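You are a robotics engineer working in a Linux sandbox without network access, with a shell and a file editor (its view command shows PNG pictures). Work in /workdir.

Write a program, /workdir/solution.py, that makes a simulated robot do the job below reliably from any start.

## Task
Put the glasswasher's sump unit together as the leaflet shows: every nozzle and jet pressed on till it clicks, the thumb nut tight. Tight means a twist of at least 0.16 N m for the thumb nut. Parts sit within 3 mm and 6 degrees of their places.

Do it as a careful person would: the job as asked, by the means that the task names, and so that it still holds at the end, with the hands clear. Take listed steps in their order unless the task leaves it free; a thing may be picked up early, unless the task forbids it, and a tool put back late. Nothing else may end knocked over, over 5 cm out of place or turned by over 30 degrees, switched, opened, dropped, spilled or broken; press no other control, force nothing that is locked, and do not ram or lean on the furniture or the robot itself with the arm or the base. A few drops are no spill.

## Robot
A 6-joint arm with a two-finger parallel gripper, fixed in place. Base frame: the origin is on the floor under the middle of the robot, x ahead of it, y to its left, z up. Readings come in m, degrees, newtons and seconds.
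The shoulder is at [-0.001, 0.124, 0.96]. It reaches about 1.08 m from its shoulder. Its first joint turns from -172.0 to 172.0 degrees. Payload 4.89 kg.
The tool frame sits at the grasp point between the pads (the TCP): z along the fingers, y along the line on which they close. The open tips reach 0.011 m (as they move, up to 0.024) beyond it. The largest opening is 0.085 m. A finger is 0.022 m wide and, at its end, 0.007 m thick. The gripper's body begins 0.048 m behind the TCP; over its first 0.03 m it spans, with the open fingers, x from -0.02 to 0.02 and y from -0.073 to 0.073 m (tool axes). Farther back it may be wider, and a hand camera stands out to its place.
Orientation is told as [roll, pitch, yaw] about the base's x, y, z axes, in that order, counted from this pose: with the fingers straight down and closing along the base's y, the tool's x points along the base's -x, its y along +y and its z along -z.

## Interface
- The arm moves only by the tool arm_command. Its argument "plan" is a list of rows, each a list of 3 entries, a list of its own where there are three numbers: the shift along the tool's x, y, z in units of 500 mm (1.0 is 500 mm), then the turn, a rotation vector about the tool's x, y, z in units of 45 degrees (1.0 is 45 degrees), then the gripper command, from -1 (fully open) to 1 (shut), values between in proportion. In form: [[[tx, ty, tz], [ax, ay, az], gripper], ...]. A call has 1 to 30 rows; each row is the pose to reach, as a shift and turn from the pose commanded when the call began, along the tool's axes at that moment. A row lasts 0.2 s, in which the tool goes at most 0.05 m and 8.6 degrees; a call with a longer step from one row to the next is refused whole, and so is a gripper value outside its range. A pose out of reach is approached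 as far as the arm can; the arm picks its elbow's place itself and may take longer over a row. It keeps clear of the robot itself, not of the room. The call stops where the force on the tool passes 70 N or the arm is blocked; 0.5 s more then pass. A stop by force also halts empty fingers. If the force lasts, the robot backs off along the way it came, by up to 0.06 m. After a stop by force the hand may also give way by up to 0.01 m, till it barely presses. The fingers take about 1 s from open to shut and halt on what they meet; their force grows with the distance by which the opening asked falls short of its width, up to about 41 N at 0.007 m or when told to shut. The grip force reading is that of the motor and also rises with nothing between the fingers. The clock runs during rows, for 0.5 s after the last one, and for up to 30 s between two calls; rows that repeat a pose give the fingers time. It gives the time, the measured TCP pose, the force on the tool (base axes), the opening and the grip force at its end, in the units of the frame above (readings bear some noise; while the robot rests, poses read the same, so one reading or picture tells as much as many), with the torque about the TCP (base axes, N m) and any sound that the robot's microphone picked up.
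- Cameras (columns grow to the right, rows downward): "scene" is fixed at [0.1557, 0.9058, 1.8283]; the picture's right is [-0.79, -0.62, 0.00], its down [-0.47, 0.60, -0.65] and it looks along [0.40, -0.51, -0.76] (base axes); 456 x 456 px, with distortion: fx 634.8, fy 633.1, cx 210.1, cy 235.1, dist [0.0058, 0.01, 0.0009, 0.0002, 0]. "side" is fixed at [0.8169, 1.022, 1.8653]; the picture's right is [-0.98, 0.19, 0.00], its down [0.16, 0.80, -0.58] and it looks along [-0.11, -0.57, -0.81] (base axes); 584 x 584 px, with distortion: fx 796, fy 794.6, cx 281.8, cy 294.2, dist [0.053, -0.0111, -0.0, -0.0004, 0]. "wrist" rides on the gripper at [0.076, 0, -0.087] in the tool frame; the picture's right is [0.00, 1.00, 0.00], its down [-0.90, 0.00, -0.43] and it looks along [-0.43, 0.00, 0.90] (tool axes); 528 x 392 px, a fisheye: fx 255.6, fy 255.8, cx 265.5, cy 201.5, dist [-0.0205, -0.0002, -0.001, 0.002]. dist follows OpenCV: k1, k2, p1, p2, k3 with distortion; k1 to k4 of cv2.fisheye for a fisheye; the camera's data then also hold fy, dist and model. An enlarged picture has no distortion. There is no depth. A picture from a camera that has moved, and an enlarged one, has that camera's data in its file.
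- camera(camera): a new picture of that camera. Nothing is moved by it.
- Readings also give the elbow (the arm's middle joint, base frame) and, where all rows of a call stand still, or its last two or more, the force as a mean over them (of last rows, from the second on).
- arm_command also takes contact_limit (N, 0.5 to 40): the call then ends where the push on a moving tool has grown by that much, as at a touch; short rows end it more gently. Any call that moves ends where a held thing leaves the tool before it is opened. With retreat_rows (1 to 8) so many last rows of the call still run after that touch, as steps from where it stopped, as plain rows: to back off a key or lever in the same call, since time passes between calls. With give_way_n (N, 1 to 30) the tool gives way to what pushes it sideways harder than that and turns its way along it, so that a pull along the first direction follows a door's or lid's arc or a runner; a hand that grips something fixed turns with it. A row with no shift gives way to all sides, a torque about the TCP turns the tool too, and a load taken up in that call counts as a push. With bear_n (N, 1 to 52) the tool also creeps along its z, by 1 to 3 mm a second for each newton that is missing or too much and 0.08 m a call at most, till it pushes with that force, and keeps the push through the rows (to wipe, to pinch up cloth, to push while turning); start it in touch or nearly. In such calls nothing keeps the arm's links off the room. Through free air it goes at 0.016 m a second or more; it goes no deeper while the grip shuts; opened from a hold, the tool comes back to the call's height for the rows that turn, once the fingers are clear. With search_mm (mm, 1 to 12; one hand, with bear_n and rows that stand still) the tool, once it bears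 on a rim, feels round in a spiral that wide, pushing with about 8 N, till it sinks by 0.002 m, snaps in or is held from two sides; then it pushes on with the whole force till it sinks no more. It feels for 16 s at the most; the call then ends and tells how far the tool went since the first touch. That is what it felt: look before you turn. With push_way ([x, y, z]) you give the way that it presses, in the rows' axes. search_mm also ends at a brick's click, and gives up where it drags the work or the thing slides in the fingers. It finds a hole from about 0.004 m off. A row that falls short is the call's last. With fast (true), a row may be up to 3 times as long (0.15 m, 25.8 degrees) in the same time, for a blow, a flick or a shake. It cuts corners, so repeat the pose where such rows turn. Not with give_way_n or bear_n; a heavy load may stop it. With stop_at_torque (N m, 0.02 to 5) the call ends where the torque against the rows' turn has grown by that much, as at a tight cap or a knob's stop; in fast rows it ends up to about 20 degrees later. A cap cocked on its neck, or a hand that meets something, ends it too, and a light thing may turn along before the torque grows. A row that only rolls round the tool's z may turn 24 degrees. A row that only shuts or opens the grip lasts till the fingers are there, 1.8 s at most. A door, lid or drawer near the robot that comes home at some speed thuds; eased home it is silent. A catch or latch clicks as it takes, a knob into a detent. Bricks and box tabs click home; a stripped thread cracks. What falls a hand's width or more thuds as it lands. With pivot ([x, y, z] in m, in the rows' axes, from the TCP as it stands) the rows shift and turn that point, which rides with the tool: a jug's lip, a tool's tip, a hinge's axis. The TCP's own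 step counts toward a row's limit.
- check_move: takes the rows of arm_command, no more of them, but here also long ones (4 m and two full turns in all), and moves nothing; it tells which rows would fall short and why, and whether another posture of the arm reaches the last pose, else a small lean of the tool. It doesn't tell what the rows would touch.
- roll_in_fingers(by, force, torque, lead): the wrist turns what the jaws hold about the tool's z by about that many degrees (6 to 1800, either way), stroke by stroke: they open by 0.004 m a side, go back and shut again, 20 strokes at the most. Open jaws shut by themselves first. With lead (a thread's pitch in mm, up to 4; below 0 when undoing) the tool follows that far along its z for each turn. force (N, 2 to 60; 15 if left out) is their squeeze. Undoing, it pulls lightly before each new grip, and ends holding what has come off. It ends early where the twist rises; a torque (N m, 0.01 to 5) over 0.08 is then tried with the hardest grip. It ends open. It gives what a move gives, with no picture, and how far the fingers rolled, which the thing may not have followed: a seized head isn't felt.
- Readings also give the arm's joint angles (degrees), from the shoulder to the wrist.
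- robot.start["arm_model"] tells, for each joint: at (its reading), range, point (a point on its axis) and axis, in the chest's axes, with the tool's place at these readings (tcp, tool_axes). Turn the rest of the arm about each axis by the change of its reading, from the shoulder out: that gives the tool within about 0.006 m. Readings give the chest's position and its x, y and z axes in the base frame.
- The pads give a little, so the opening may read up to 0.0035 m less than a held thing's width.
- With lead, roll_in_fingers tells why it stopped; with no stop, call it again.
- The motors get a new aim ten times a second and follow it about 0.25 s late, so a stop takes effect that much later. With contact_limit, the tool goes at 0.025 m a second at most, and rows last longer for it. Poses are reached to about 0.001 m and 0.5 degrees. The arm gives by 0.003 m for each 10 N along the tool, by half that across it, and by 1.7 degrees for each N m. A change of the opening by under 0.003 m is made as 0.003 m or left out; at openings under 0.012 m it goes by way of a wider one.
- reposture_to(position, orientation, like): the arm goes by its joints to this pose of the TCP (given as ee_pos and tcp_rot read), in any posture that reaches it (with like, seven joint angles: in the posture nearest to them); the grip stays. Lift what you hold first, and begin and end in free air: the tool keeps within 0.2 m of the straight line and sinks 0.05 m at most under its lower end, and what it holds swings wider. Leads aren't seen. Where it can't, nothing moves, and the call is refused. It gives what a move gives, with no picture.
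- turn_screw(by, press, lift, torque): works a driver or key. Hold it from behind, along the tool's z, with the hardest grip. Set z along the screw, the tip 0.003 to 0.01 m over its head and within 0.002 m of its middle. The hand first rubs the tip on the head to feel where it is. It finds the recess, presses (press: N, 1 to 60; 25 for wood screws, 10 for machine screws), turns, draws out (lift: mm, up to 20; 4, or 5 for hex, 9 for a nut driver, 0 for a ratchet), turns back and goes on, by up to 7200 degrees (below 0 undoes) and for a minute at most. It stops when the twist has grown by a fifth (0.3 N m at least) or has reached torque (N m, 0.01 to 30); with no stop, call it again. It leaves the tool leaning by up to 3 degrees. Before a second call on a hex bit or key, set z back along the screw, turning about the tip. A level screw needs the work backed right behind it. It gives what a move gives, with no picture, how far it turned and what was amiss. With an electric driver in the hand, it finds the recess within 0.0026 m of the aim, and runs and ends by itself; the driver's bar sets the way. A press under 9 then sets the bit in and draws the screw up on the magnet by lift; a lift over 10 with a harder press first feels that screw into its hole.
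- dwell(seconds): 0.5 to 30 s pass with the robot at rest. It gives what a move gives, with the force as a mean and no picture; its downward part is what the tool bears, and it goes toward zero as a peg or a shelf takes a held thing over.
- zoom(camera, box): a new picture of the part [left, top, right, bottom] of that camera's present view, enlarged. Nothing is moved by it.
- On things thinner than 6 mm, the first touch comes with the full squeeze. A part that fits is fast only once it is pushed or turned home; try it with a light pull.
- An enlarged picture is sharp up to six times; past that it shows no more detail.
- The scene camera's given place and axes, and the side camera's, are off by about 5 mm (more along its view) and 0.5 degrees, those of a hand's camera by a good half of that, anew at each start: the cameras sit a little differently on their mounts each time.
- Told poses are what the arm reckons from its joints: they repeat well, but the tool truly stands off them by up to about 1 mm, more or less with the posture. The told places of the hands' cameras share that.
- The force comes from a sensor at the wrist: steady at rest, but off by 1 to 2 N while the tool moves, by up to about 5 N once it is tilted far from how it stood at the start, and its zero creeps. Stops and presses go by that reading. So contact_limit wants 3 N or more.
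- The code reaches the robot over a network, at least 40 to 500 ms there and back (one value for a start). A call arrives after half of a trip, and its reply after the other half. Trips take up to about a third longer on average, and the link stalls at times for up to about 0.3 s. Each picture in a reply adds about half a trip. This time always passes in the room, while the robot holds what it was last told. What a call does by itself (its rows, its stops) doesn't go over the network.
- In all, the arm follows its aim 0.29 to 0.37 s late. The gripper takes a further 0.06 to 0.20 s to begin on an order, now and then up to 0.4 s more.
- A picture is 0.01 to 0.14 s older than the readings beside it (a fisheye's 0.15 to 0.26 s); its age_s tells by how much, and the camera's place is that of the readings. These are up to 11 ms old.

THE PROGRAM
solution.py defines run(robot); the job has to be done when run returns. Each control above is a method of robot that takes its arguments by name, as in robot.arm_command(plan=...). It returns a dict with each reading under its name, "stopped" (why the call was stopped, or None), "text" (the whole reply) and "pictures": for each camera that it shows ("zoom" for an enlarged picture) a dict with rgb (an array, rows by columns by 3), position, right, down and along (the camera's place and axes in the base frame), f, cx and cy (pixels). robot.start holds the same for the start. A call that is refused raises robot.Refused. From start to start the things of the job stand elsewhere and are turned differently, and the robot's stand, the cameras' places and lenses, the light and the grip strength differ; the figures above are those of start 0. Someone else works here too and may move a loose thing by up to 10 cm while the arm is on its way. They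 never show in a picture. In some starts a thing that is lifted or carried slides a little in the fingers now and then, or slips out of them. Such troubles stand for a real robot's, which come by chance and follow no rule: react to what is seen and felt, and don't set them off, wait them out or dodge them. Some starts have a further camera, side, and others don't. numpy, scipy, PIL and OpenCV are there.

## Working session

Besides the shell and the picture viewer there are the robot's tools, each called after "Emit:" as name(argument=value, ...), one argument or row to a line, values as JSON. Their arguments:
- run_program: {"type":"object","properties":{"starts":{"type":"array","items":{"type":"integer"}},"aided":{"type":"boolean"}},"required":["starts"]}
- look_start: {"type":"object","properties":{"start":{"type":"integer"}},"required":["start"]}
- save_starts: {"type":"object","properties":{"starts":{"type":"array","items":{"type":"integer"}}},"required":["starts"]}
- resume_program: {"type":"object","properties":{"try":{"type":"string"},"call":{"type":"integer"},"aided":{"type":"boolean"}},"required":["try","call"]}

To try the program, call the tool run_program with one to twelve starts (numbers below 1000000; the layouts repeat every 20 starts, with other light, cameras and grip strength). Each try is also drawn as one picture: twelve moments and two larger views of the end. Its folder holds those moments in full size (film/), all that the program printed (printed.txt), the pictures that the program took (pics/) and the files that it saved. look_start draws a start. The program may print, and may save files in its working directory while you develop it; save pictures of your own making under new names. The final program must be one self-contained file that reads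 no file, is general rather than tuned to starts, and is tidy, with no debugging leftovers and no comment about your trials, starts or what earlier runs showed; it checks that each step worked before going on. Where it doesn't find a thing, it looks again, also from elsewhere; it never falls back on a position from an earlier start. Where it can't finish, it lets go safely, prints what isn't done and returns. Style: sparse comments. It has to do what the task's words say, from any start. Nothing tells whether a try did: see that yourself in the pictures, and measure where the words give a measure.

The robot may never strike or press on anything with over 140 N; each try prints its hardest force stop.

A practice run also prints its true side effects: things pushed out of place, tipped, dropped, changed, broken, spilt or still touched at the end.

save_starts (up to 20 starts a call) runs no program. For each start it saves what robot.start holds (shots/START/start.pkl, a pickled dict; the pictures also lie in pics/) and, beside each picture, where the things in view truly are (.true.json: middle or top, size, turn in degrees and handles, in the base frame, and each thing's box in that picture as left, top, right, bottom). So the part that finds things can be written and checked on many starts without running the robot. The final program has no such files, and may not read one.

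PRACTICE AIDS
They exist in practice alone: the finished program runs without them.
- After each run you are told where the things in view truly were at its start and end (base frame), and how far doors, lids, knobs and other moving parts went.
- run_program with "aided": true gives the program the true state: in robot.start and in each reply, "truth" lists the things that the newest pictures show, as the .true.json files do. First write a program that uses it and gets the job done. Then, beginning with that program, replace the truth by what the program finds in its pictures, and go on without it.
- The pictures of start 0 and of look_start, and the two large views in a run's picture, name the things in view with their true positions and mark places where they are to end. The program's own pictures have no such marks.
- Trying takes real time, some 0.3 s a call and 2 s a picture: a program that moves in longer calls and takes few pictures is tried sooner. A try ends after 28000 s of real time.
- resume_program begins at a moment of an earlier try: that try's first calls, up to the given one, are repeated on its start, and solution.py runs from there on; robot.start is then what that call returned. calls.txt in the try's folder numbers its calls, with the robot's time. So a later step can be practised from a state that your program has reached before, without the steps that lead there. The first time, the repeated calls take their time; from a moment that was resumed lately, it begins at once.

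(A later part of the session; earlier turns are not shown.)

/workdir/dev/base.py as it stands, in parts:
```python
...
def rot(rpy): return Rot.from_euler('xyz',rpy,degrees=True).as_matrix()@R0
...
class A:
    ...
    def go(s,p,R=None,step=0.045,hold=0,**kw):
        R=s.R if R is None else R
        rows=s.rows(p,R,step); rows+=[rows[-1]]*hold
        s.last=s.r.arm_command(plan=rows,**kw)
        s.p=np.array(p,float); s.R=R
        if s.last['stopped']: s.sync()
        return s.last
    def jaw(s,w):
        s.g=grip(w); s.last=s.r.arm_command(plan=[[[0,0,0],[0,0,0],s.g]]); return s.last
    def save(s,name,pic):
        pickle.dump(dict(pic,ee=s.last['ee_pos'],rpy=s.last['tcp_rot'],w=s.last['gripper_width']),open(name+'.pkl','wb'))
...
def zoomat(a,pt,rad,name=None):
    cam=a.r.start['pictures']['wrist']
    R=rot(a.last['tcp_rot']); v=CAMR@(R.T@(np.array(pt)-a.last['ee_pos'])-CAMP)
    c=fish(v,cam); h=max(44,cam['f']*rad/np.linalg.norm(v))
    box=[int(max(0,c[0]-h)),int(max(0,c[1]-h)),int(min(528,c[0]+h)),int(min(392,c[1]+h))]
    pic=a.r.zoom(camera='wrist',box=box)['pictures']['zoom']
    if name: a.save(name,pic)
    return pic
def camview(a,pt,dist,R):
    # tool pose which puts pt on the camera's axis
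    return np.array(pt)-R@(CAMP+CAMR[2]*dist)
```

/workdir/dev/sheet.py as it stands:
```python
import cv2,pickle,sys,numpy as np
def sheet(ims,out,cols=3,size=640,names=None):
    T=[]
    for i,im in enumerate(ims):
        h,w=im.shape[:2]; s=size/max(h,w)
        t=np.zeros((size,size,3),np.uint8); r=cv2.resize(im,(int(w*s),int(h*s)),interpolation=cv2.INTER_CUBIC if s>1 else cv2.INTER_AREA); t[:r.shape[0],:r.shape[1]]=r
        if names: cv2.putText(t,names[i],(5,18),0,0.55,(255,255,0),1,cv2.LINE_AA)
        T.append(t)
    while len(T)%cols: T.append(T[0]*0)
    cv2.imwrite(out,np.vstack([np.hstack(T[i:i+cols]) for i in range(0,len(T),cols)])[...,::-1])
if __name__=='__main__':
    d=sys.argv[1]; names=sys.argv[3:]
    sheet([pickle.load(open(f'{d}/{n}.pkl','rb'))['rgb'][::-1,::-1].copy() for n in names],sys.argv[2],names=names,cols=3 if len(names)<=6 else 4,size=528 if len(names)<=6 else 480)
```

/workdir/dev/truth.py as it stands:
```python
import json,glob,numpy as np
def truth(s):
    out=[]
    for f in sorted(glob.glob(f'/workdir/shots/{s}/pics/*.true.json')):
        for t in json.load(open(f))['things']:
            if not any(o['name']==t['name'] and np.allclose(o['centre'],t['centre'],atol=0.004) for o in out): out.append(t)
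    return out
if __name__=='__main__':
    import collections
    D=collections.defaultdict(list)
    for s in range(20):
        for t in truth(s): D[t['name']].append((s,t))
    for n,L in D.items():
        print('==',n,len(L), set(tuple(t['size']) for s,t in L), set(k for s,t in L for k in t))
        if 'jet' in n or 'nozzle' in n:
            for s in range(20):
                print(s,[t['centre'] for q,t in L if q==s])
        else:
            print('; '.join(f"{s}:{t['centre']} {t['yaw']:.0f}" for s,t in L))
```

View /workdir/dev/a.png

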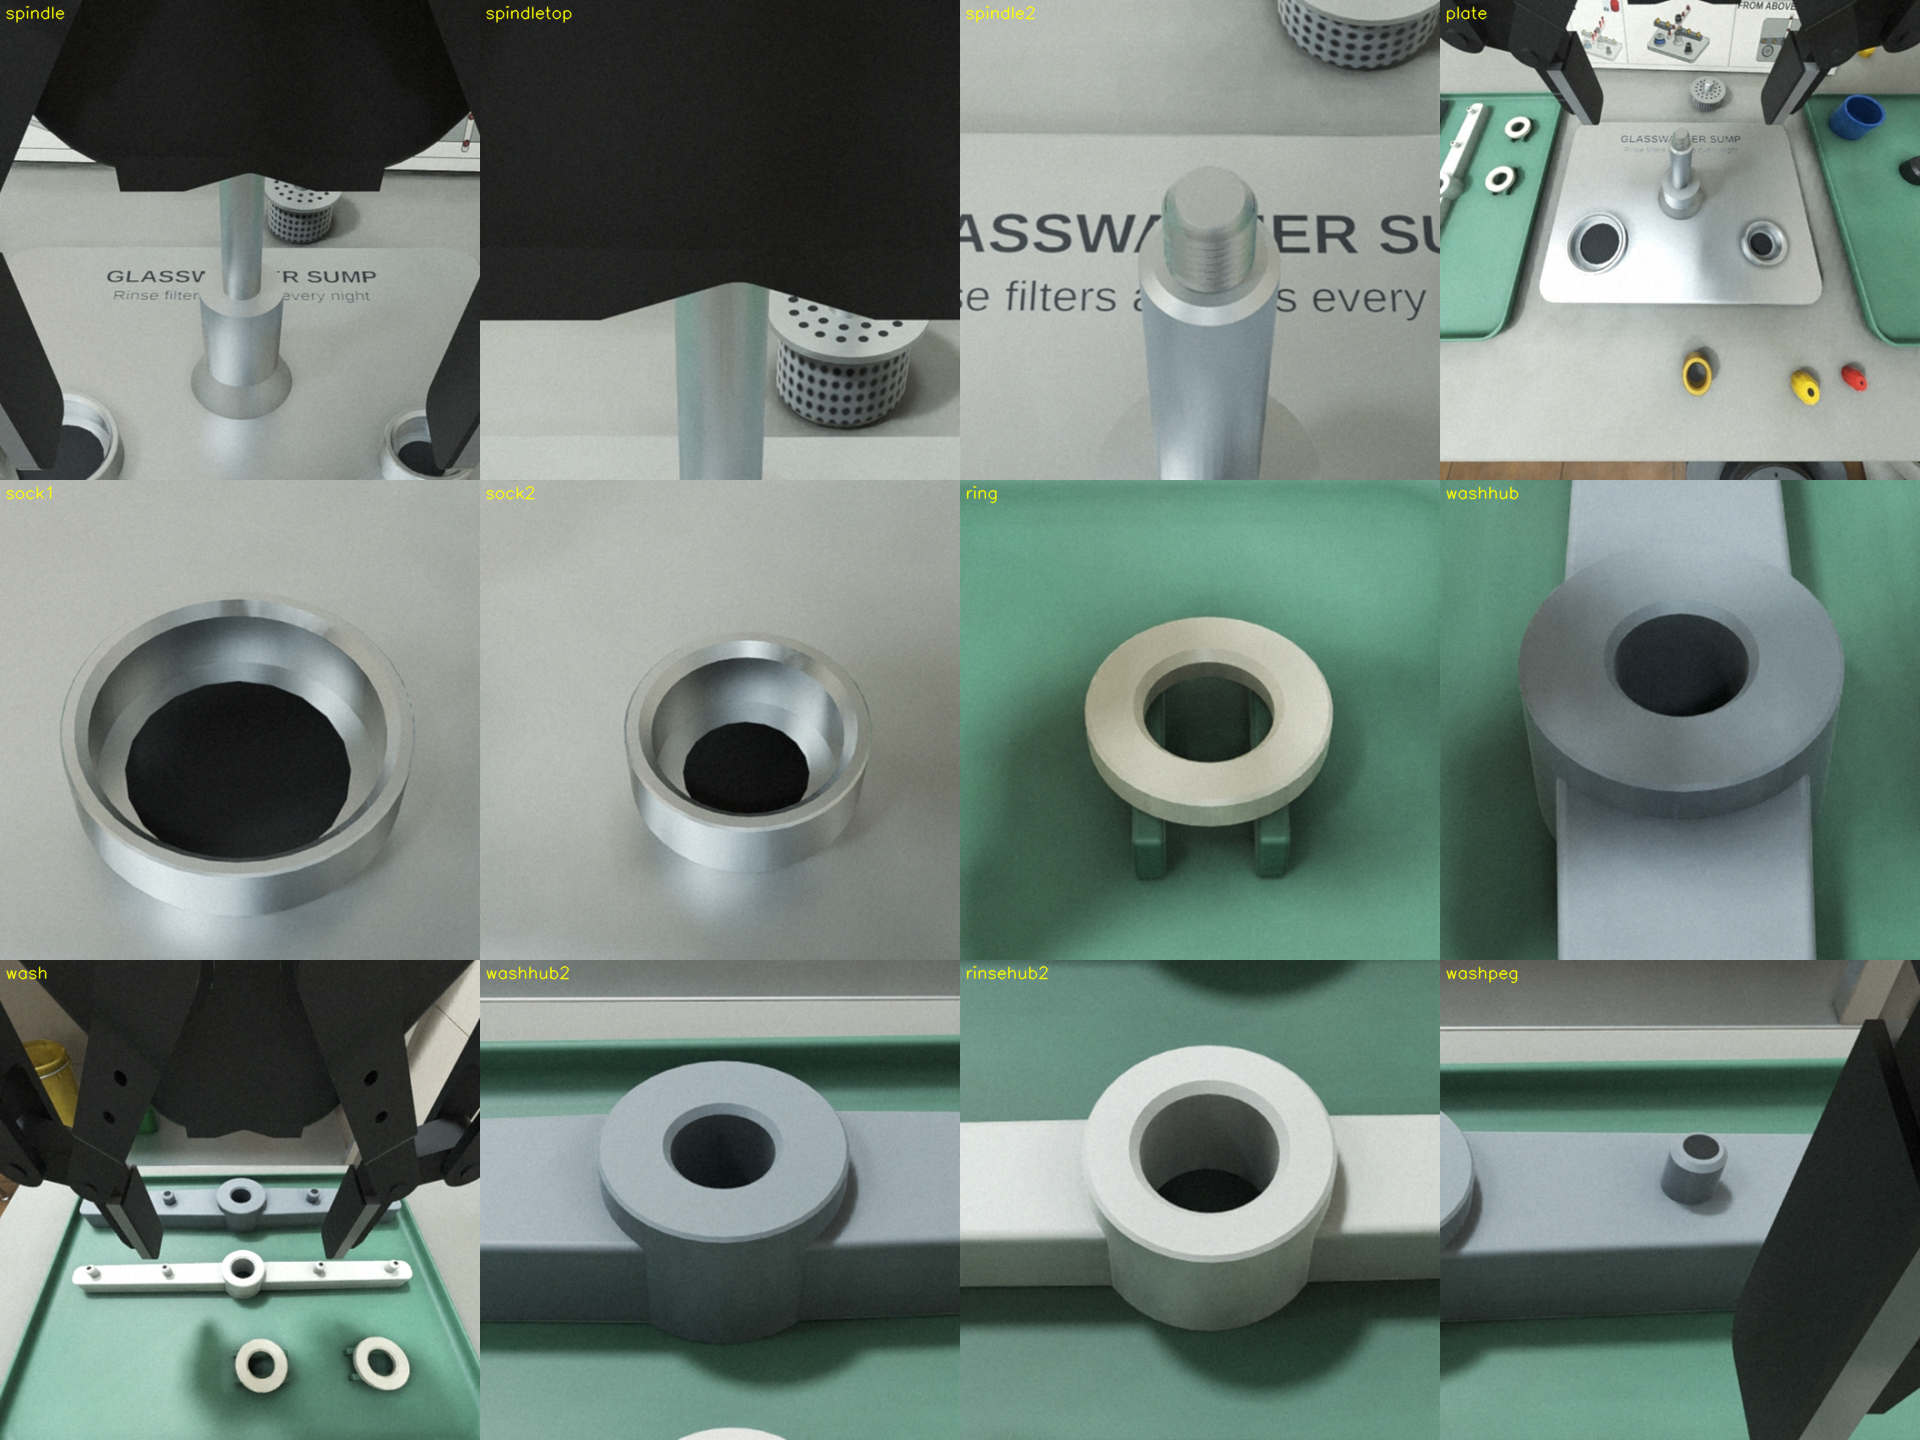

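View /workdir/dev/b.png

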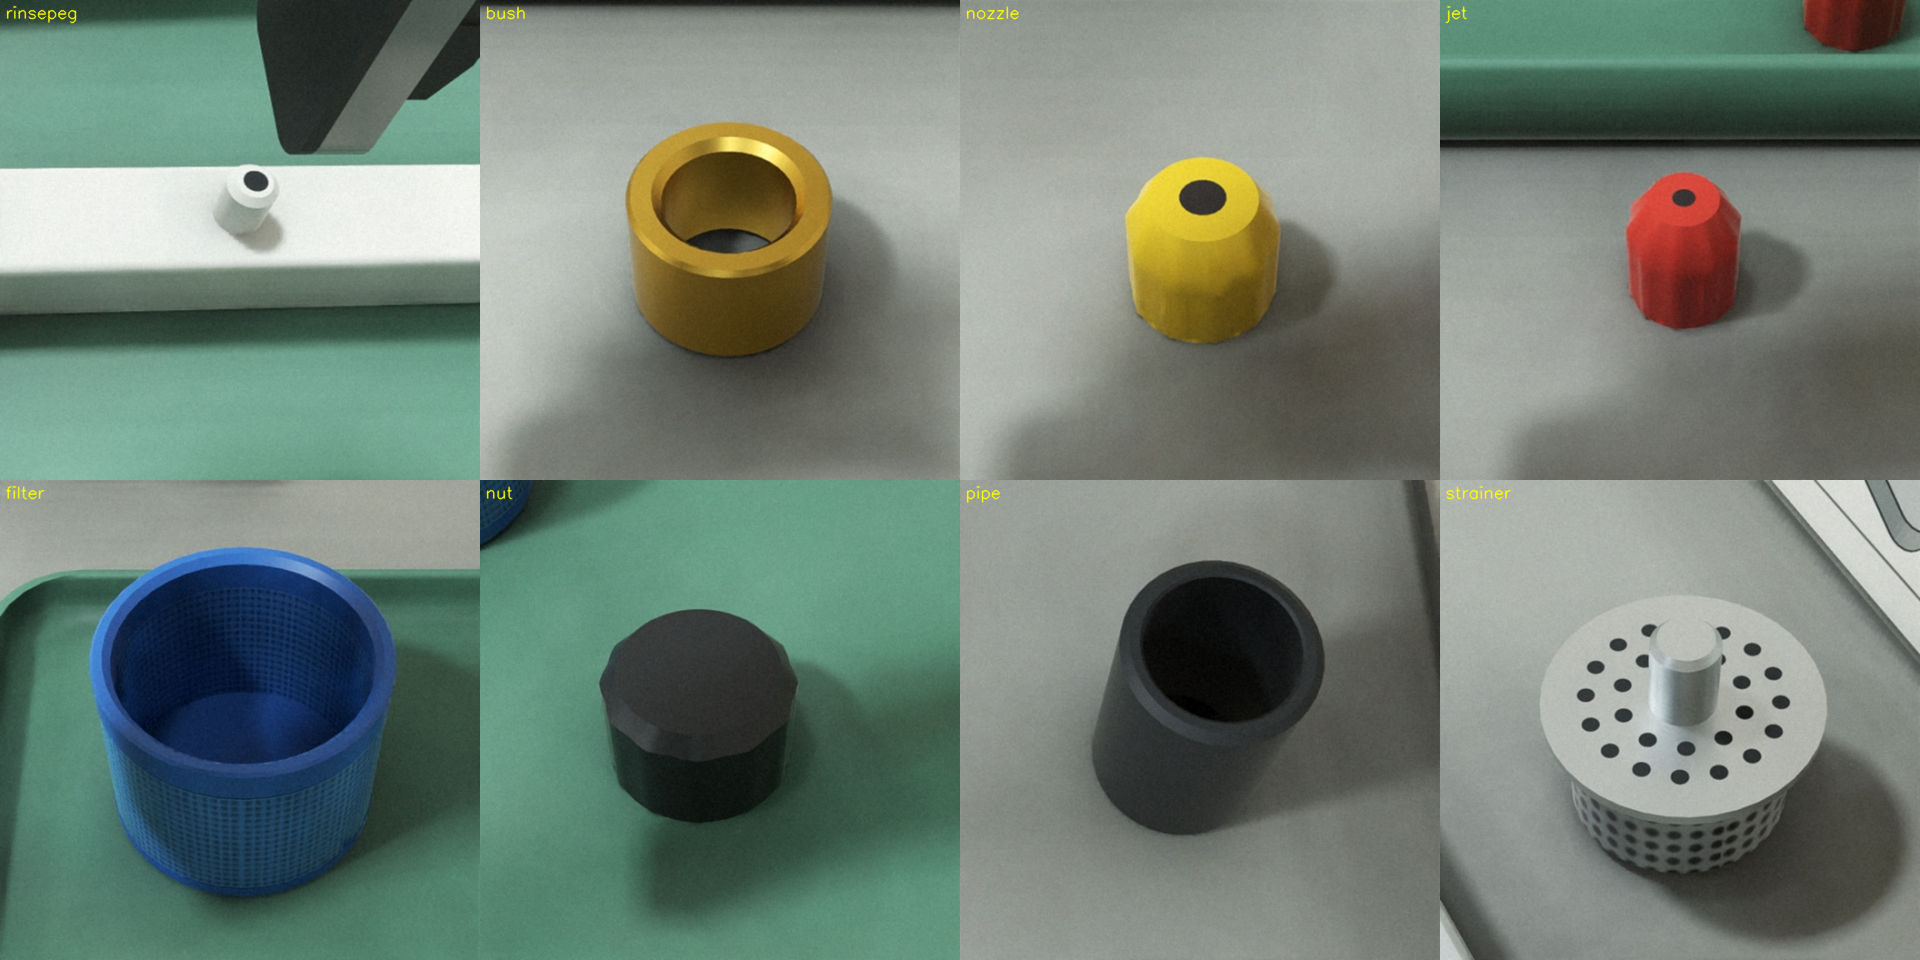

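```bash
cd /workdir; cat > dev/geo.py <<'E'
import numpy as np, cv2, pickle,sys
sys.path.insert(0,'/workdir/dev')
from truth import truth
from sheet import sheet
from base import rot
def project(c,P):
    P=np.asarray(P,float); v=(P-c['position'])@np.array([c['right'],c['down'],c['along']]).T
    x,y,z=v[...,0],v[...,1],v[...,2]; k=c.get('dist'); m=c.get('model')
    if m=='fisheye':
        r=np.maximum(np.hypot(x,y),1e-9); t=np.arctan2(r,z); s=t*(1+k[0]*t**2+k[1]*t**4+k[2]*t**6+k[3]*t**8)/r; x=x*s;y=y*s
    else:
        x=x/z;y=y/z
        if k is not None:
            r2=x*x+y*y; s=1+k[0]*r2+k[1]*r2**2+k[4]*r2**3
            x,y=x*s+2*k[2]*x*y+k[3]*(r2+2*x*x),y*s+k[2]*(r2+2*y*y)+2*k[3]*x*y
    return np.stack([c['cx']+c['f']*x,c['cy']+c.get('fy',c['f'])*y],-1)
def ortho(c,o,ex,ey,w,h,res):
    u,v=np.meshgrid(np.arange(-w/2,w/2,res),np.arange(-h/2,h/2,res))
    P=np.array(o)+u[...,None]*np.array(ex)+v[...,None]*np.array(ey)
    q=project(c,P).astype(np.float32)
    return cv2.remap(c['rgb'],q[...,0],q[...,1],cv2.INTER_LINEAR)
if __name__=='__main__':
    ims=[];names=[]
    for s in range(20):
        d=pickle.load(open(f'shots/{s}/start.pkl','rb'))
        c=d['pictures']['wrist']; T=np.array(d['arm_model']['tool_axes'])
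        if s<5: print(T@(c['position']-d['ee_pos']), (np.array([c['right'],c['down'],c['along']])@T.T).round(4).tolist(), d['arm_model']['point'][0])
        f=[t for t in truth(s) if t['name']=='fine filter'][0]
        a=np.radians(round((f['yaw']+90)/45)*45); ex=np.array([np.cos(a),np.sin(a),0]); ey=np.array([-np.sin(a),np.cos(a),0])
        o=np.array(f['centre'])*[1,1,0]+[0,0,0.72]
        print(s,'base axis in table frame',np.round([ex@([0.06,0,0]-o),ey@([0.06,0,0]-o)],3),'tool',np.round([ex@(d['ee_pos']-o),ey@(d['ee_pos']-o)],3))
        if s in (0,2,7,8,13,15):
            im=ortho(d['pictures']['side'],o+0.2*ey,-ey,-ex,1.4,1.4,0.002)
            for k in range(0,700,50):
                cv2.line(im,(k,0),(k,700),(255,0,0) if k==450 else (90,90,90),1); cv2.line(im,(0,k),(700,k),(255,0,0) if k==350 else (90,90,90),1)
            ims.append(im);names.append(str(s))
    sheet(ims,'dev/a.png',3,600,names)
E
python3 dev/geo.py
```

```text
[ 0.07579515 -0.00059197 -0.08729213] [[-0.0, 1.0, -0.0011], [-0.9023, -0.0005, -0.4311], [-0.4311, 0.0009, 0.9023]] [0.06, 0.0, 0.0]
0 base axis in table frame [-0.715 -0.006] tool [-0.35   0.325]
[ 0.07600018 -0.00029825 -0.08769985] [[0.0006, 1.0, 0.0004], [-0.9024, 0.0007, -0.4308], [-0.4308, -0.0001, 0.9024]] [0.06, 0.0, 0.0]
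1 base axis in table frame [-0.765  0.094] tool [-0.435  0.3  ]
[ 0.0757214  -0.00028214 -0.08746798] [[-0.001, 1.0, -0.0001], [-0.9026, -0.001, -0.4305], [-0.4305, -0.0003, 0.9026]] [0.06, 0.0, 0.0]
2 base axis in table frame [-0.615  0.194] tool [-0.277 -0.201]
[ 0.07580883 -0.00027726 -0.08739242] [[-0.0011, 1.0, -0.0007], [-0.9029, -0.0013, -0.4299], [-0.4299, 0.0001, 0.9029]] [0.06, 0.0, 0.0]
3 base axis in table frame [-0.663  0.036] tool [-0.306 -0.19 ]
[ 0.07596522 -0.00027188 -0.08743034] [[-0.0011, 1.0, 0.0], [-0.9023, -0.0009, -0.4311], [-0.4311, -0.0005, 0.9023]] [0.06, 0.0, 0.0]
4 base axis in table frame [-0.615  0.094] tool [-0.064  0.056]
5 base axis in table frame [-0.715  0.044] tool [-0.409  0.408]
6 base axis in table frame [-0.665  0.094] tool [-0.162 -0.034]
7 base axis in table frame [-0.665  0.094] tool [-0.301 -0.126]
8 base axis in table frame [-0.824  0.072] tool [-0.406 -0.139]
9 base axis in table frame [-0.715  0.194] tool [-0.301 -0.121]
10 base axis in table frame [-0.715  0.144] tool [-0.384 -0.085]
11 base axis in table frame [-0.665  0.094] tool [-0.17   0.175]
12 base axis in table frame [-0.615 -0.006] tool [-0.217  0.238]
13 base axis in table frame [-0.615  0.294] tool [-0.124  0.531]
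14 base axis in table frame [-0.815  0.044] tool [-0.328  0.217]
15 base axis in table frame [-0.682  0.186] tool [-0.147 -0.112]
16 base axis in table frame [-0.665 -0.006] tool [-0.165  0.002]
17 base axis in table frame [-0.715  0.194] tool [-0.265 -0.021]
18 base axis in table frame [-0.665  0.144] tool [-0.239  0.077]
19 base axis in table frame [-0.682  0.036] tool [-0.409  0.313]
```

View /workdir/dev/a.png

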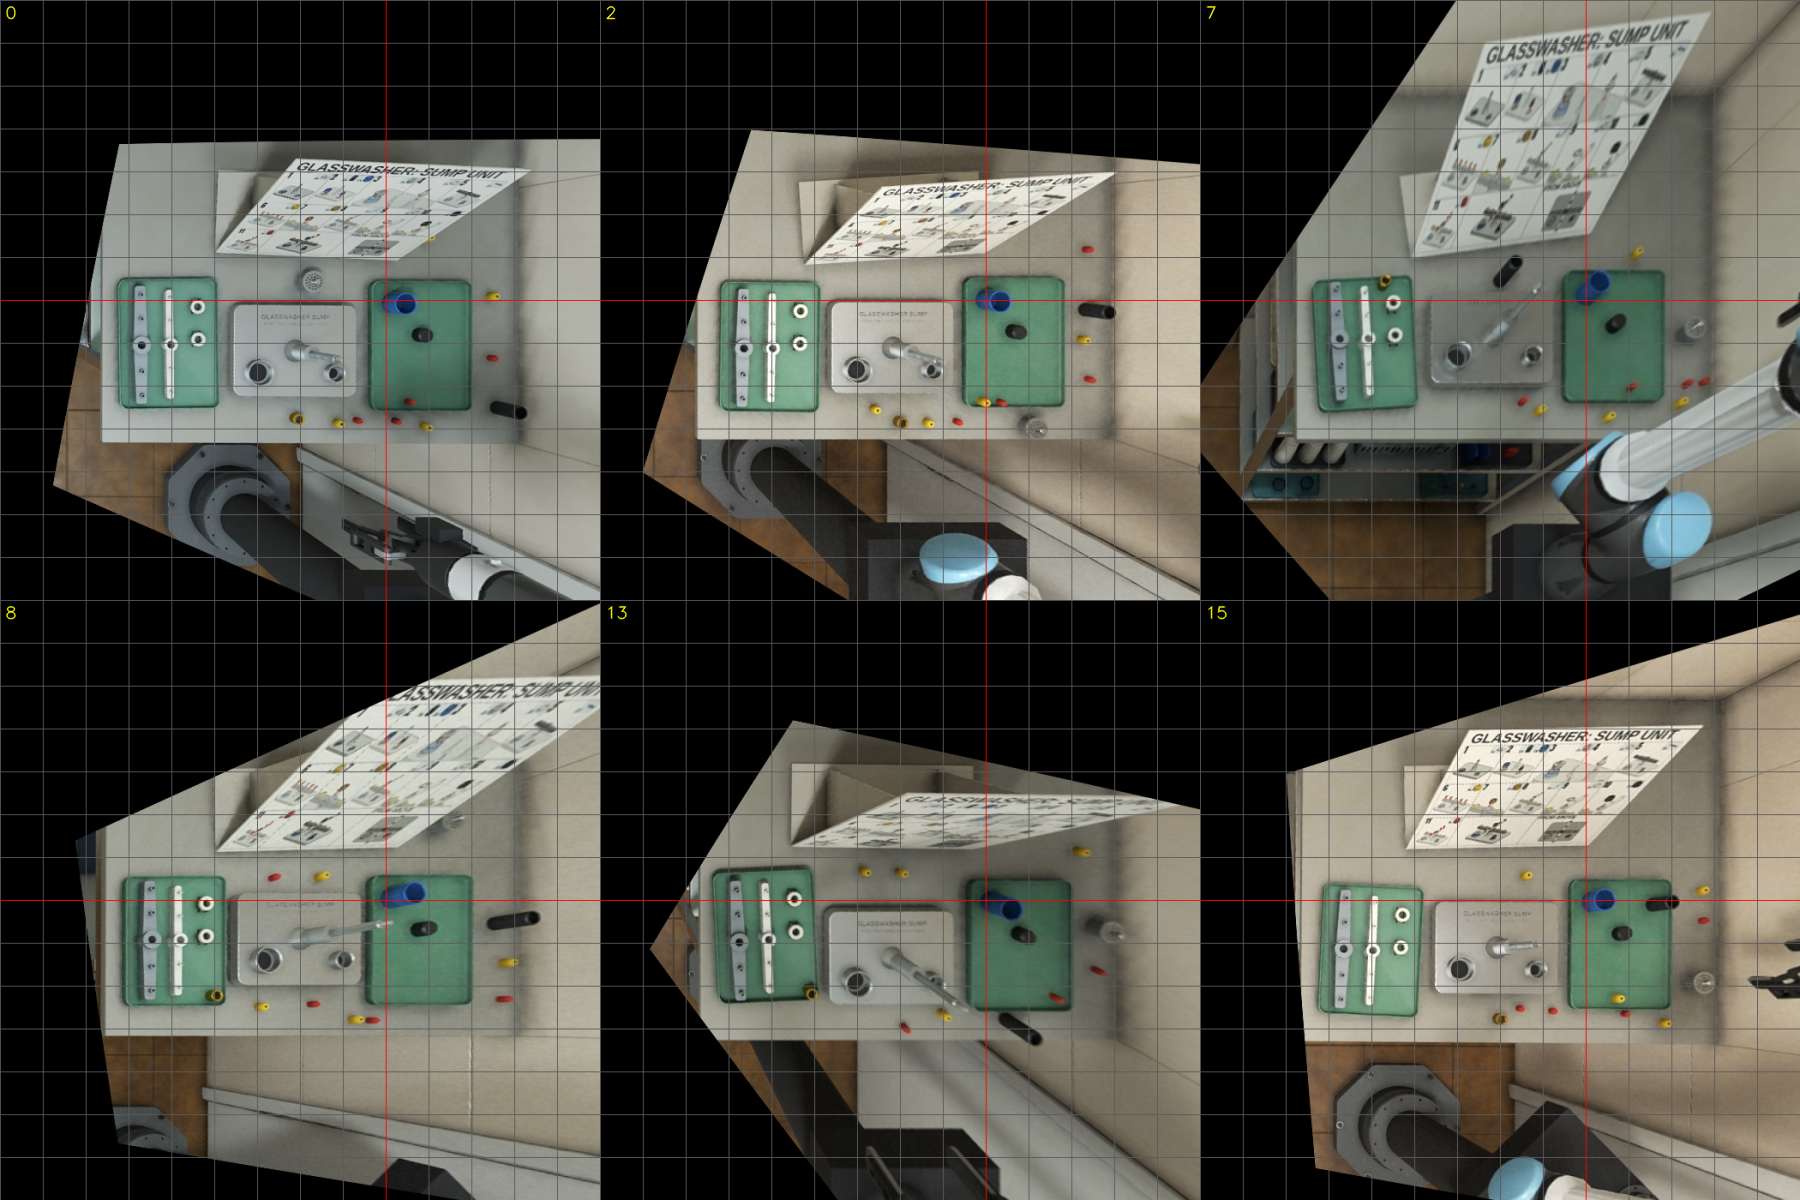

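```bash
cd /workdir; cat dev/base.py > solution.py; cat >> solution.py <<'E'
def run(robot):
    a=A(robot)
    R=rot([0,0,0])
    side=robot.start['pictures']['side']
    # hand seen square-on
    P=np.array([0.55,0.3,1.05]); d=P-side['position']; d/=np.linalg.norm(d)
    z=np.array([0,0,-1.])-d*(-d[2]); z/=np.linalg.norm(z)
    def shot(name):
        v=np.array([side['right'],side['down'],side['along']])@(a.p-a.R[:,2]*0.1-side['position'])
        c=np.array([side['cx'],side['cy']])+side['f']*v[:2]/v[2]; h=side['f']*0.15/v[2]
        box=[int(max(0,c[0]-h)),int(max(0,c[1]-h)),int(min(584,c[0]+h)),int(min(584,c[1]+h))]
        a.save(name,robot.zoom(camera='side',box=box)['pictures']['zoom'])
    P=np.array([0.62,0.45,1.02]); d=P-side['position']; d/=np.linalg.norm(d)
    z=np.array([0,0,-1.])-d*(-d[2]); z/=np.linalg.norm(z)
    y=-d; R1=np.array([np.cross(y,z),y,z]).T
    r=a.go(P+z*0.08,R1,hold=2); print(r['text']); shot('handx')
    x=-d; R2=np.array([x,np.cross(z,x),z]).T
    r=a.go(P+z*0.08,R2,hold=2); print(r['text']); shot('handy85')
    print(a.jaw(0.032)['text']); shot('handy32')
    a.jaw(0.085)
    a.go([0.65,0.46,0.95],R)
    pt=np.array([0.691,0.459,0.739]); k=0
    for yaw,pitch,roll,dist in [(0,0,0,0.3),(-90,0,0,0.3),(90,0,0,0.3),(90,0,0,0.16),(0,0,0,0.16),(-90,0,0,0.16),(-140,0,0,0.16),(0,25,0,0.17),(0,-15,0,0.19),(0,10,22,0.19),(0,10,-22,0.19)]:
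        Rk=rot([roll,pitch,yaw]); r=a.go(camview(a,pt,dist,Rk),Rk,hold=3); print(r['stopped'],r['joint angles'])
        zoomat(a,pt,0.022,f'cal{k}'); k+=1
    a.go([0.65,0.46,0.95],R)
    a.go([0.60,-0.06,0.95],R)
    tgt=np.array([0.62,-0.06,0.80])
    r=a.go(tgt,R)
    for i in range(3):
        r=a.go(a.p,R); print('still',r['time_s'],r['ee_pos'],r['tcp_rot'],r['contact_force'])
    for i in range(4):
        e=tgt-r['ee_pos']; r=a.go(a.p+e,R); print('servo',a.p,r['ee_pos'],r['tcp_rot'])
    for ax in (0,1):
      for s in (1,1,1,1,-1,-1,-1,-1):
        e=np.zeros(3); e[ax]=0.0003*s; r=a.go(a.p+e,R); print('step',a.p,r['ee_pos'],r['tcp_rot'])
    for w in (0.085,0.06,0.045,0.03,0.015,0):
        r=a.jaw(w); print('jaw',w,r['gripper_width'],r['grip_force'],r['time_s'])
        a.go([0.62,-0.06,0.756],R)
        r=a.go([0.62,-0.06,0.728],R,step=0.001,contact_limit=4); print(r['ee_pos'],r['contact_force'],r['moment'],r['stopped'],r['gripper_width'])
        r=robot.dwell(seconds=0.5); print(r['ee_pos'],r['contact_force'])
        r=a.go(a.p+[0,0,-0.002],a.R,step=0.001);print(a.p,r['ee_pos'],r['contact_force'])
        r=a.go([0.62,-0.06,0.77],R);print(a.p,r['ee_pos'],r['contact_force'])
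    print(r['text'])
E
```

```text
(no output)
```

Emit:
run_program(
  starts=[0],
)

```text
start 0: the program ran to its end; ended at 133 s after 92 calls; force stops 0; side effects: none; picture: runs/004_start0/film.png
truly, at the start (base frame, m): sump plate middle [0.666, 0.241, 0.799], turned -90.0 degrees; fine filter middle [0.775, 0.006, 0.744], turned -90.0 degrees; scrap strainer middle [0.824, 0.201, 0.74], turned -10.0 degrees; overflow pipe middle [0.533, -0.24, 0.745], turned -111.0 degrees; bearing ring middle [0.766, 0.461, 0.736], turned -89.0 degrees; wash arm middle [0.679, 0.593, 0.739], turned -179.0 degrees; spacer bush middle [0.507, 0.227, 0.728], turned 177.0 degrees; rinse arm middle [0.68, 0.525, 0.737], turned -179.0 degrees; bearing ring middle [0.691, 0.459, 0.736], turned -89.0 degrees; wash nozzle middle [0.792, -0.225, 0.728], turned -5.0 degrees; wash nozzle middle [0.489, -0.072, 0.728], turned 21.0 degrees; wash nozzle middle [0.497, 0.13, 0.728], turned 137.0 degrees; wash nozzle middle [0.927, -0.076, 0.728], turned 100.0 degrees; rinse jet middle [0.502, -0.004, 0.728], turned 46.0 degrees; rinse jet middle [0.548, -0.029, 0.734], turned 91.0 degrees; rinse jet middle [0.648, -0.225, 0.728], turned 67.0 degrees
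truly, at the end (base frame, m): sump plate middle [0.666, 0.241, 0.799], turned -90.0 degrees; fine filter middle [0.775, 0.006, 0.744], turned -90.0 degrees; scrap strainer middle [0.824, 0.201, 0.74], turned -10.0 degrees; overflow pipe middle [0.533, -0.24, 0.745], turned -111.0 degrees; bearing ring middle [0.766, 0.461, 0.736], turned -89.0 degrees; wash arm middle [0.679, 0.593, 0.739], turned -179.0 degrees; spacer bush middle [0.507, 0.227, 0.728], turned 177.0 degrees; rinse arm middle [0.68, 0.525, 0.737], turned -179.0 degrees; bearing ring middle [0.691, 0.459, 0.736], turned -89.0 degrees; wash nozzle middle [0.792, -0.225, 0.728], turned -5.0 degrees; wash nozzle middle [0.489, -0.072, 0.728], turned 21.0 degrees; wash nozzle middle [0.497, 0.13, 0.728], turned 137.0 degrees; wash nozzle middle [0.927, -0.076, 0.728], turned 100.0 degrees; rinse jet middle [0.502, -0.004, 0.728], turned 46.0 degrees; rinse jet middle [0.548, -0.029, 0.734], turned 91.0 degrees; rinse jet middle [0.648, -0.225, 0.728], turned 67.0 degrees
.5
[0.6199, -0.0601, 0.7458] [0.0, -0.4, 0.5] [0.05, 0.01, 0.02] stopped in row 13: the force on the tool changed by as much as was asked; the commanded pose now lies on the row's line, as far along as the tool got 0.0601
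[0.62, -0.0601, 0.7458] [0.2, -0.1, -0.1]
[ 0.6199 -0.0601  0.7438] [0.62, -0.0602, 0.7458] [-1.3, 0.2, 5.1]
[ 0.62 -0.06  0.77] [0.6191, -0.0601, 0.7698] [0.3, -0.4, 0.2]
jaw 0.045 0.0452 0.2 102.5
[0.6197, -0.0601, 0.7487] [-0.3, -0.4, 1.0] [0.04, -0.02, 0.02] stopped in row 11: the force on the tool changed by as much as was asked; the commanded pose now lies on the row's line, as far along as the tool got 0.0452
[0.6197, -0.0601, 0.7487] [-0.3, -0.7, 0.8]
[ 0.6197 -0.0601  0.7467] [0.6197, -0.0602, 0.7487] [-1.3, -0.3, 5.6]
[ 0.62 -0.06  0.77] [0.6195, -0.06, 0.7693] [-0.3, -0.2, -1.2]
jaw 0.03 0.0299 0.0 110.9
[0.6196, -0.0599, 0.7506] [-0.6, 0.1, 0.3] [0.0, -0.06, 0.01] stopped in row 9: the force on the tool changed by as much as was asked; the commanded pose now lies on the row's line, as far along as the tool got 0.0299
[0.6196, -0.0599, 0.7506] [-0.2, -0.3, 0.3]
[ 0.6196 -0.0599  0.7486] [0.6195, -0.06, 0.7505] [-2.0, 0.4, 5.2]
[ 0.62 -0.06  0.77] [0.6203, -0.0598, 0.7695] [-0.3, -0.2, -0.4]
jaw 0.015 0.0151 0.1 119.0
[0.6206, -0.0594, 0.7513] [-0.5, -0.3, 0.4] [0.04, -0.06, 0.03] stopped in row 7: the force on the tool changed by as much as was asked; the commanded pose now lies on the row's line, as far along as the tool got 0.0151
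[0.6207, -0.0594, 0.7513] [-0.8, -0.3, 0.3]
[ 0.6206 -0.0594  0.7493] [0.6206, -0.0594, 0.7513] [-1.9, 0.2, 5.5]
[ 0.62 -0.06  0.77] [0.6193, -0.0603, 0.7698] [0.0, -0.2, -0.2]
jaw 0 0.0 31.4 126.7
[0.6198, -0.0603, 0.7508] [0.3, -0.4, 0.8] [0.06, 0.06, 0.02] stopped in row 9: the force on the tool changed by as much as was asked; the commanded pose now lies on the row's line, as far along as the tool got 0.0
[0.6198, -0.0603, 0.7508] [0.0, -0.5, 1.0]
[ 0.6198 -0.0603  0.7488] [0.6198, -0.0603, 0.7508] [-1.0, 0.0, 5.9]
[ 0.62 -0.06  0.77] [0.6197, -0.0603, 0.7701] [-0.2, 0.2, -0.5]
time_s: 133.3
ee_pos: [0.6197, -0.0603, 0.7701]
tcp_rot: [0.0, -0.1, -0.1]
contact_force: [-0.2, 0.2, -0.5]
moment: [-0.03, -0.01, 0.01]
gripper_width: 0.0
grip_force: 30.9
joint angles: [-19.9, 30.2, 0.0, 113.4, 143.7, 90.0, -19.9]
elbow: [0.2631, -0.066, 1.327]
joints allow a turn about the tool's z of: [190.0, -150.0]
chest position: [0.0001, 0.0, 0.9598]
chest axes: [[1.0, 0.0, 0.0], [0.0, 1.0, 0.0], [0.0, 0.0, 1.0]]
```

```bash
cd /workdir; grep -n -E "^(None|still|servo|step|jaw 0.085|stopped)" -A0 runs/004_start0/printed.txt | cut -c1-150; grep -A5 "jaw 0.085" runs/004_start0/printed.txt | cut -c1-100; cat > dev/t.py <<'E'
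from geo import *
ims=[]
for n,ax in (('handx',0),('handy85',1),('handy32',1)):
    c=pickle.load(open(f'runs/004_start0/{n}.pkl','rb')); R=rot(c['rpy'])
    im=ortho(c,np.array(c['ee'])-R[:,2]*0.1,R[:,ax],R[:,2],0.32,0.32,0.0005)
    im=(255*(im/255.)**0.6).astype(np.uint8)
    for k in range(0,640,40):
        cv2.line(im,(k,0),(k,640),(255,0,0) if k==320 else (0,160,160),1); cv2.line(im,(0,k),(640,k),(255,0,0) if k==520 else (0,160,160),1)
    ims.append(im)
sheet(ims,'dev/a.png')
E
python3 dev/t.py
```

```text
40:None [28.0, 37.3, 0.0, 72.6, 109.9, 90.1, 28.1]
41:None [29.5, 48.2, 0.0, 53.3, 101.6, 89.8, 119.4]
42:None [22.5, 38.9, 0.0, 69.9, 108.9, 90.1, -67.5]
43:None [26.6, 50.9, 0.0, 68.2, 119.1, 90.1, -63.3]
44:None [25.9, 51.1, 0.0, 67.7, 118.8, 90.0, 26.0]
45:None [25.6, 49.7, 0.0, 70.3, 120.2, 89.8, 115.5]
46:None [25.9, 49.5, 0.0, 70.8, 120.2, 89.8, 165.8]
47:None [22.3, 70.0, 0.0, 27.0, 73.6, 80.7, 20.6]
48:None [29.3, 43.0, 0.0, 84.8, 140.8, 97.1, 28.6]
49:None [16.2, 47.0, 0.0, 74.7, 118.7, 66.2, 17.7]
50:None [32.0, 69.4, 0.0, 26.1, 75.5, 103.6, 32.5]
51:still 61.0 [0.6194, -0.0603, 0.7999] [-0.1, 0.0, -0.1] [-0.8, 0.1, -0.1]
52:still 61.9 [0.6194, -0.0603, 0.7999] [-0.1, 0.0, -0.1] [-0.3, -0.5, -0.3]
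53:still 62.9 [0.6194, -0.0603, 0.7999] [-0.1, 0.0, -0.1] [-0.6, -0.3, -0.4]
54:servo [ 0.6206 -0.0597  0.8001] [0.6205, -0.0595, 0.8] [-0.1, 0.0, -0.1]
55:servo [ 0.6201 -0.0602  0.8001] [0.6194, -0.0606, 0.8009] [-0.1, 0.0, -0.1]
56:servo [ 0.6207 -0.0596  0.7992] [0.6203, -0.0595, 0.7999] [-0.1, 0.0, -0.1]
57:servo [ 0.6204 -0.0601  0.7993] [0.6195, -0.0602, 0.7998] [-0.1, 0.0, -0.1]
58:step [ 0.6207 -0.0601  0.7993] [0.6204, -0.0604, 0.8002] [-0.1, 0.0, -0.1]
59:step [ 0.621  -0.0601  0.7993] [0.621, -0.0605, 0.7999] [-0.1, 0.0, -0.1]
60:step [ 0.6213 -0.0601  0.7993] [0.6211, -0.0605, 0.8] [-0.1, 0.0, -0.1]
61:step [ 0.6216 -0.0601  0.7993] [0.6211, -0.0605, 0.8] [-0.1, 0.0, -0.1]
62:step [ 0.6213 -0.0601  0.7993] [0.6211, -0.0605, 0.8] [-0.1, 0.0, -0.1]
63:step [ 0.621  -0.0601  0.7993] [0.6211, -0.0605, 0.8] [-0.1, 0.0, -0.1]
64:step [ 0.6207 -0.0601  0.7993] [0.6211, -0.0605, 0.8] [-0.1, 0.0, -0.1]
65:step [ 0.6204 -0.0601  0.7993] [0.6195, -0.0602, 0.7999] [-0.1, 0.0, -0.1]
66:step [ 0.6204 -0.0598  0.7993] [0.6195, -0.0602, 0.7999] [-0.1, 0.0, -0.1]
67:step [ 0.6204 -0.0595  0.7993] [0.6203, -0.0595, 0.7998] [-0.1, 0.0, -0.1]
68:step [ 0.6204 -0.0592  0.7993] [0.6202, -0.0596, 0.7998] [-0.1, 0.0, -0.1]
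69:step [ 0.6204 -0.0589  0.7993] [0.6202, -0.0596, 0.7998] [-0.1, 0.0, -0.1]
70:step [ 0.6204 -0.0592  0.7993] [0.6202, -0.0596, 0.7998] [-0.1, 0.0, -0.1]
71:step [ 0.6204 -0.0595  0.7993] [0.6202, -0.0596, 0.7998] [-0.1, 0.0, -0.1]
72:step [ 0.6204 -0.0598  0.7993] [0.6202, -0.0596, 0.7998] [-0.1, 0.0, -0.1]
73:step [ 0.6204 -0.0601  0.7993] [0.6196, -0.0602, 0.7997] [-0.1, 0.0, -0.1]
74:jaw 0.085 0.0853 0.0 82.3
jaw 0.085 0.0853 0.0 82.3
[0.6201, -0.0601, 0.738] [-0.8, -1.3, 0.5] [0.17, -0.1, 0.01] stopped in row 23: the force on the to
[0.6201, -0.0601, 0.738] [-0.9, -1.3, 0.6]
[ 0.6201 -0.0601  0.736 ] [0.6201, -0.0602, 0.7378] [-1.9, -1.0, 5.0]
[ 0.62 -0.06  0.77] [0.6192, -0.0596, 0.7699] [0.1, -0.7, -0.6]
jaw 0.06 0.0601 0.1 93.5
```

View /workdir/dev/a.png

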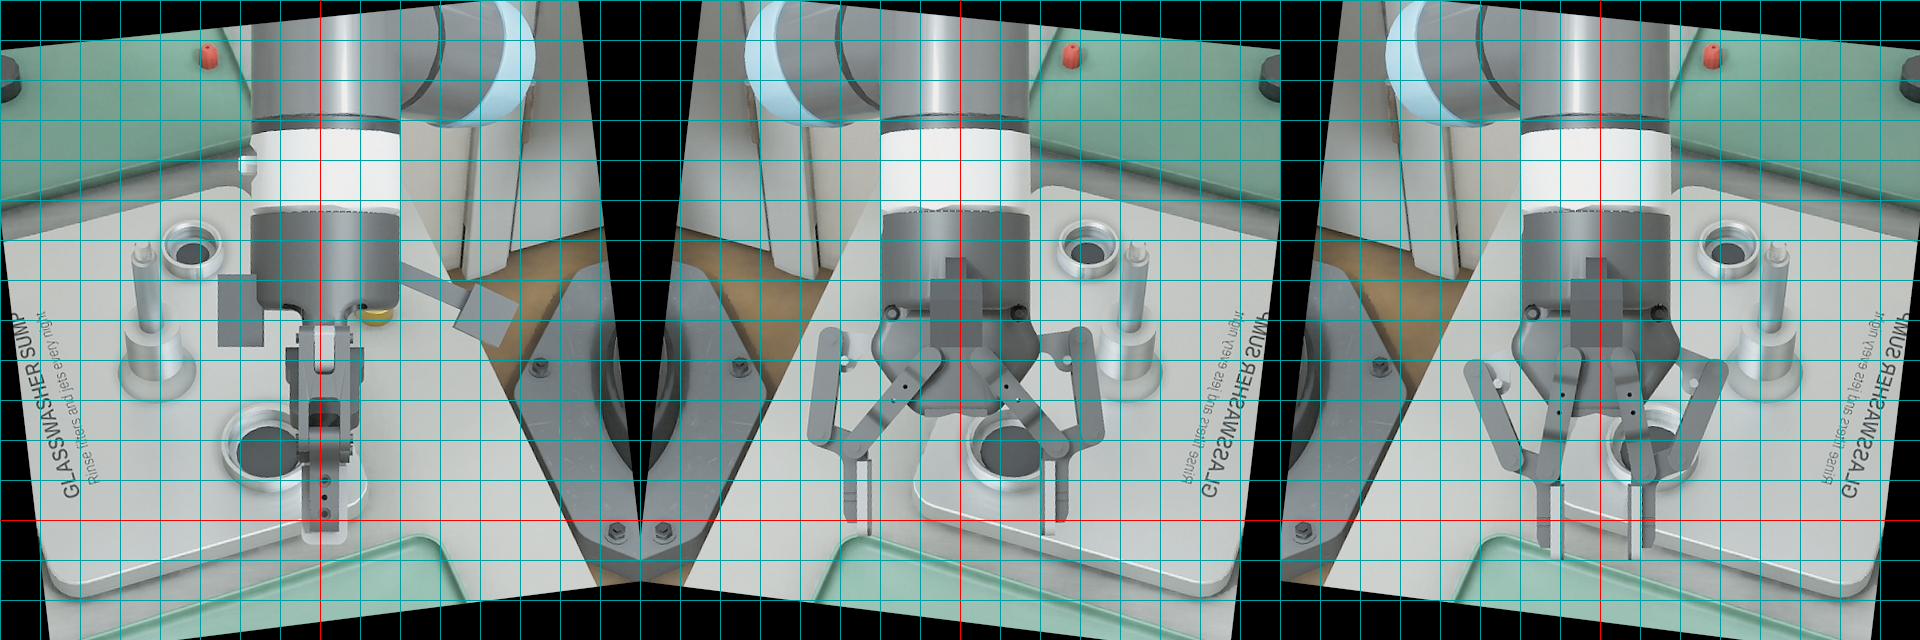

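```bash
cd /workdir; cat > dev/vis.py <<'E'
import numpy as np, cv2, pickle,sys
sys.path.insert(0,'/workdir/dev')
from scipy.spatial.transform import Rotation as Rot
from scipy.optimize import least_squares
from sheet import sheet
from base import rot
class V:
    def __init__(s,pic,cal=np.zeros(6)):
        s.pic=pic; s.A0=Rot.from_matrix([pic['right'],pic['down'],pic['along']]).as_matrix(); s.o0=np.array(pic['position'])
        s.f=pic['f']; s.c=np.array([pic['cx'],pic['cy']]); s.setcal(cal)
        s.im=cv2.GaussianBlur(pic['rgb'].astype(np.float32),(0,0),1.0)
    def setcal(s,cal):
        s.A=Rot.from_rotvec(cal[3:]).as_matrix()@s.A0; s.o=s.o0+cal[:3]@s.A0
    def proj(s,P):
        v=(P-s.o)@s.A.T; return s.c+s.f*v[...,:2]/v[...,2:]
    def ray(s,q):
        q=(np.asarray(q,float)-s.c)/s.f; return np.concatenate([q,np.ones_like(q[...,:1])],-1)@s.A
    def plane(s,q,z):
        d=s.ray(q); return s.o+d*((z-s.o[2])/d[...,2:])
    def edges(s,q,n,reach):
        t=np.arange(-reach-1,reach+1.01,0.5); m=(q[:,None]+t[None,:,None]*n[:,None]).astype(np.float32)
        p=cv2.remap(s.im,m[...,0],m[...,1],cv2.INTER_CUBIC,borderMode=cv2.BORDER_REPLICATE)
        g=np.linalg.norm(p[:,2:]-p[:,:-2],axis=2); t=t[1:-1]
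        k=np.argmax(g[:,1:-1],1)+1; i=np.arange(len(q)); a,b,c=g[i,k-1],g[i,k],g[i,k+1]
        d=t[k]+0.5*np.clip(0.5*(a-c)/np.minimum(a-2*b+c,-1e-6),-1,1)
        return q+d[:,None]*n,b
    def circle(s,c,r,ang):
        P=c+r*np.stack([np.cos(ang),np.sin(ang),0*ang],1); P2=c+r*np.stack([np.cos(ang+1e-3),np.sin(ang+1e-3),0*ang],1)
        q=s.proj(P); t=s.proj(P2)-q; t/=np.linalg.norm(t,axis=1)[:,None]
        return q,np.stack([t[:,1],-t[:,0]],1)
def load(f,cal=np.zeros(6)): return V(pickle.load(open(f,'rb')),cal)
E
cat > dev/t.py <<'E'
from vis import *
Vs=[load(f'runs/004_start0/cal{k}.pkl') for k in range(11)]
E=[];ims=[]
T=[];AA=[]
for v in Vs:
    R=rot(v.pic['rpy']); T.append(R.T@(v.o0-v.pic['ee'])); AA.append(v.A0@R)
    im=v.im; m=((im[...,0]>0.85*im[...,1])&(im[...,1]>60)).astype(np.uint8)
    n,l,st,ce=cv2.connectedComponentsWithStats(m); k=1+np.argmax(st[1:,4])
    cs,_=cv2.findContours((l==k).astype(np.uint8),cv2.RETR_EXTERNAL,cv2.CHAIN_APPROX_NONE); q=cs[0][::8,0].astype(float)
    n=q-q.mean(0); n/=np.linalg.norm(n,axis=1)[:,None]
    e,b=v.edges(q,n,2); E.append(e); im=v.pic['rgb'].copy()
    for p in e: cv2.circle(im,tuple(np.round(p).astype(int)),1,(255,0,0),-1)
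    ims.append(im)
print(np.mean(T,0),np.std(T,0),np.mean(AA,0))
def res(x,idx):
    out=[]
    for i in idx:
        v,e=Vs[i],E[i]
        v.setcal(x[:6]); d=v.ray(e)
        ds=[np.linalg.norm(v.plane(e,x[8]-h)[:,:2]-x[6:8],axis=1)-x[9]+max(0,x[10]-h,x[10]-0.005+h) for h in [0,x[10],0.0015,0.002,0.0025,0.003,0.0035,0.005-x[10],0.005]]
        out.append(np.min(ds,0))
    return out
for idx in (range(11),range(7),[0,1,2,3,4,5,7,8],[0,1,2,3,4,5,9,10]):
    r=least_squares(lambda x:np.r_[np.concatenate(res(x,idx))*1e4,x[:3]/0.003],np.r_[np.zeros(6),0.691,0.459,0.739,0.016,0.0005],loss='soft_l1',x_scale=1e-3)
    print((r.x*1000).round(2),[round(float(np.std(q))*1000,3) for q in res(r.x,range(11))])
E
python3 dev/t.py
```

```text
[ 0.07574905 -0.00027152 -0.08736943] [0.00019645 0.00018173 0.00012794] [[-6.62358942e-05  9.99999268e-01 -6.75510417e-04]
 [-9.02477520e-01 -3.50762636e-04 -4.30735078e-01]
 [-4.30735437e-01  5.81095563e-04  9.02477275e-01]]
[  -1.13   -8.01  188.8   172.45  -40.65 -432.6   680.49  444.55  743.1
   12.57  -29.32] [2.94, 3.074, 2.908, 2.547, 2.47, 0.102, 0.061, 1.118, 0.292, 0.367, 0.064]
[ 5.5000e-01  7.7510e+01 -1.4800e+00  9.0300e+00 -1.9920e+01  2.1064e+02
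  6.9769e+02  4.7466e+02  9.2225e+02  1.6610e+01 -8.0830e+01] [5.197, 1.348, 4.787, 0.062, 0.083, 0.438, 0.345, 3.014, 8.123, 5.978, 6.116]
[  -1.12    7.32  207.62 -103.6     6.83   38.7   690.61  458.51  741.49
    8.14  -33.24] [1.644, 2.165, 2.809, 0.188, 0.192, 0.268, 0.673, 0.192, 0.634, 1.061, 1.032]
[  2.81   9.01 160.04 -50.61  14.36 -55.64 690.95 459.08 797.26   7.8
 -47.68] [0.545, 3.986, 0.545, 0.15, 0.12, 0.319, 0.409, 1.577, 1.861, 1.604, 1.512]
```

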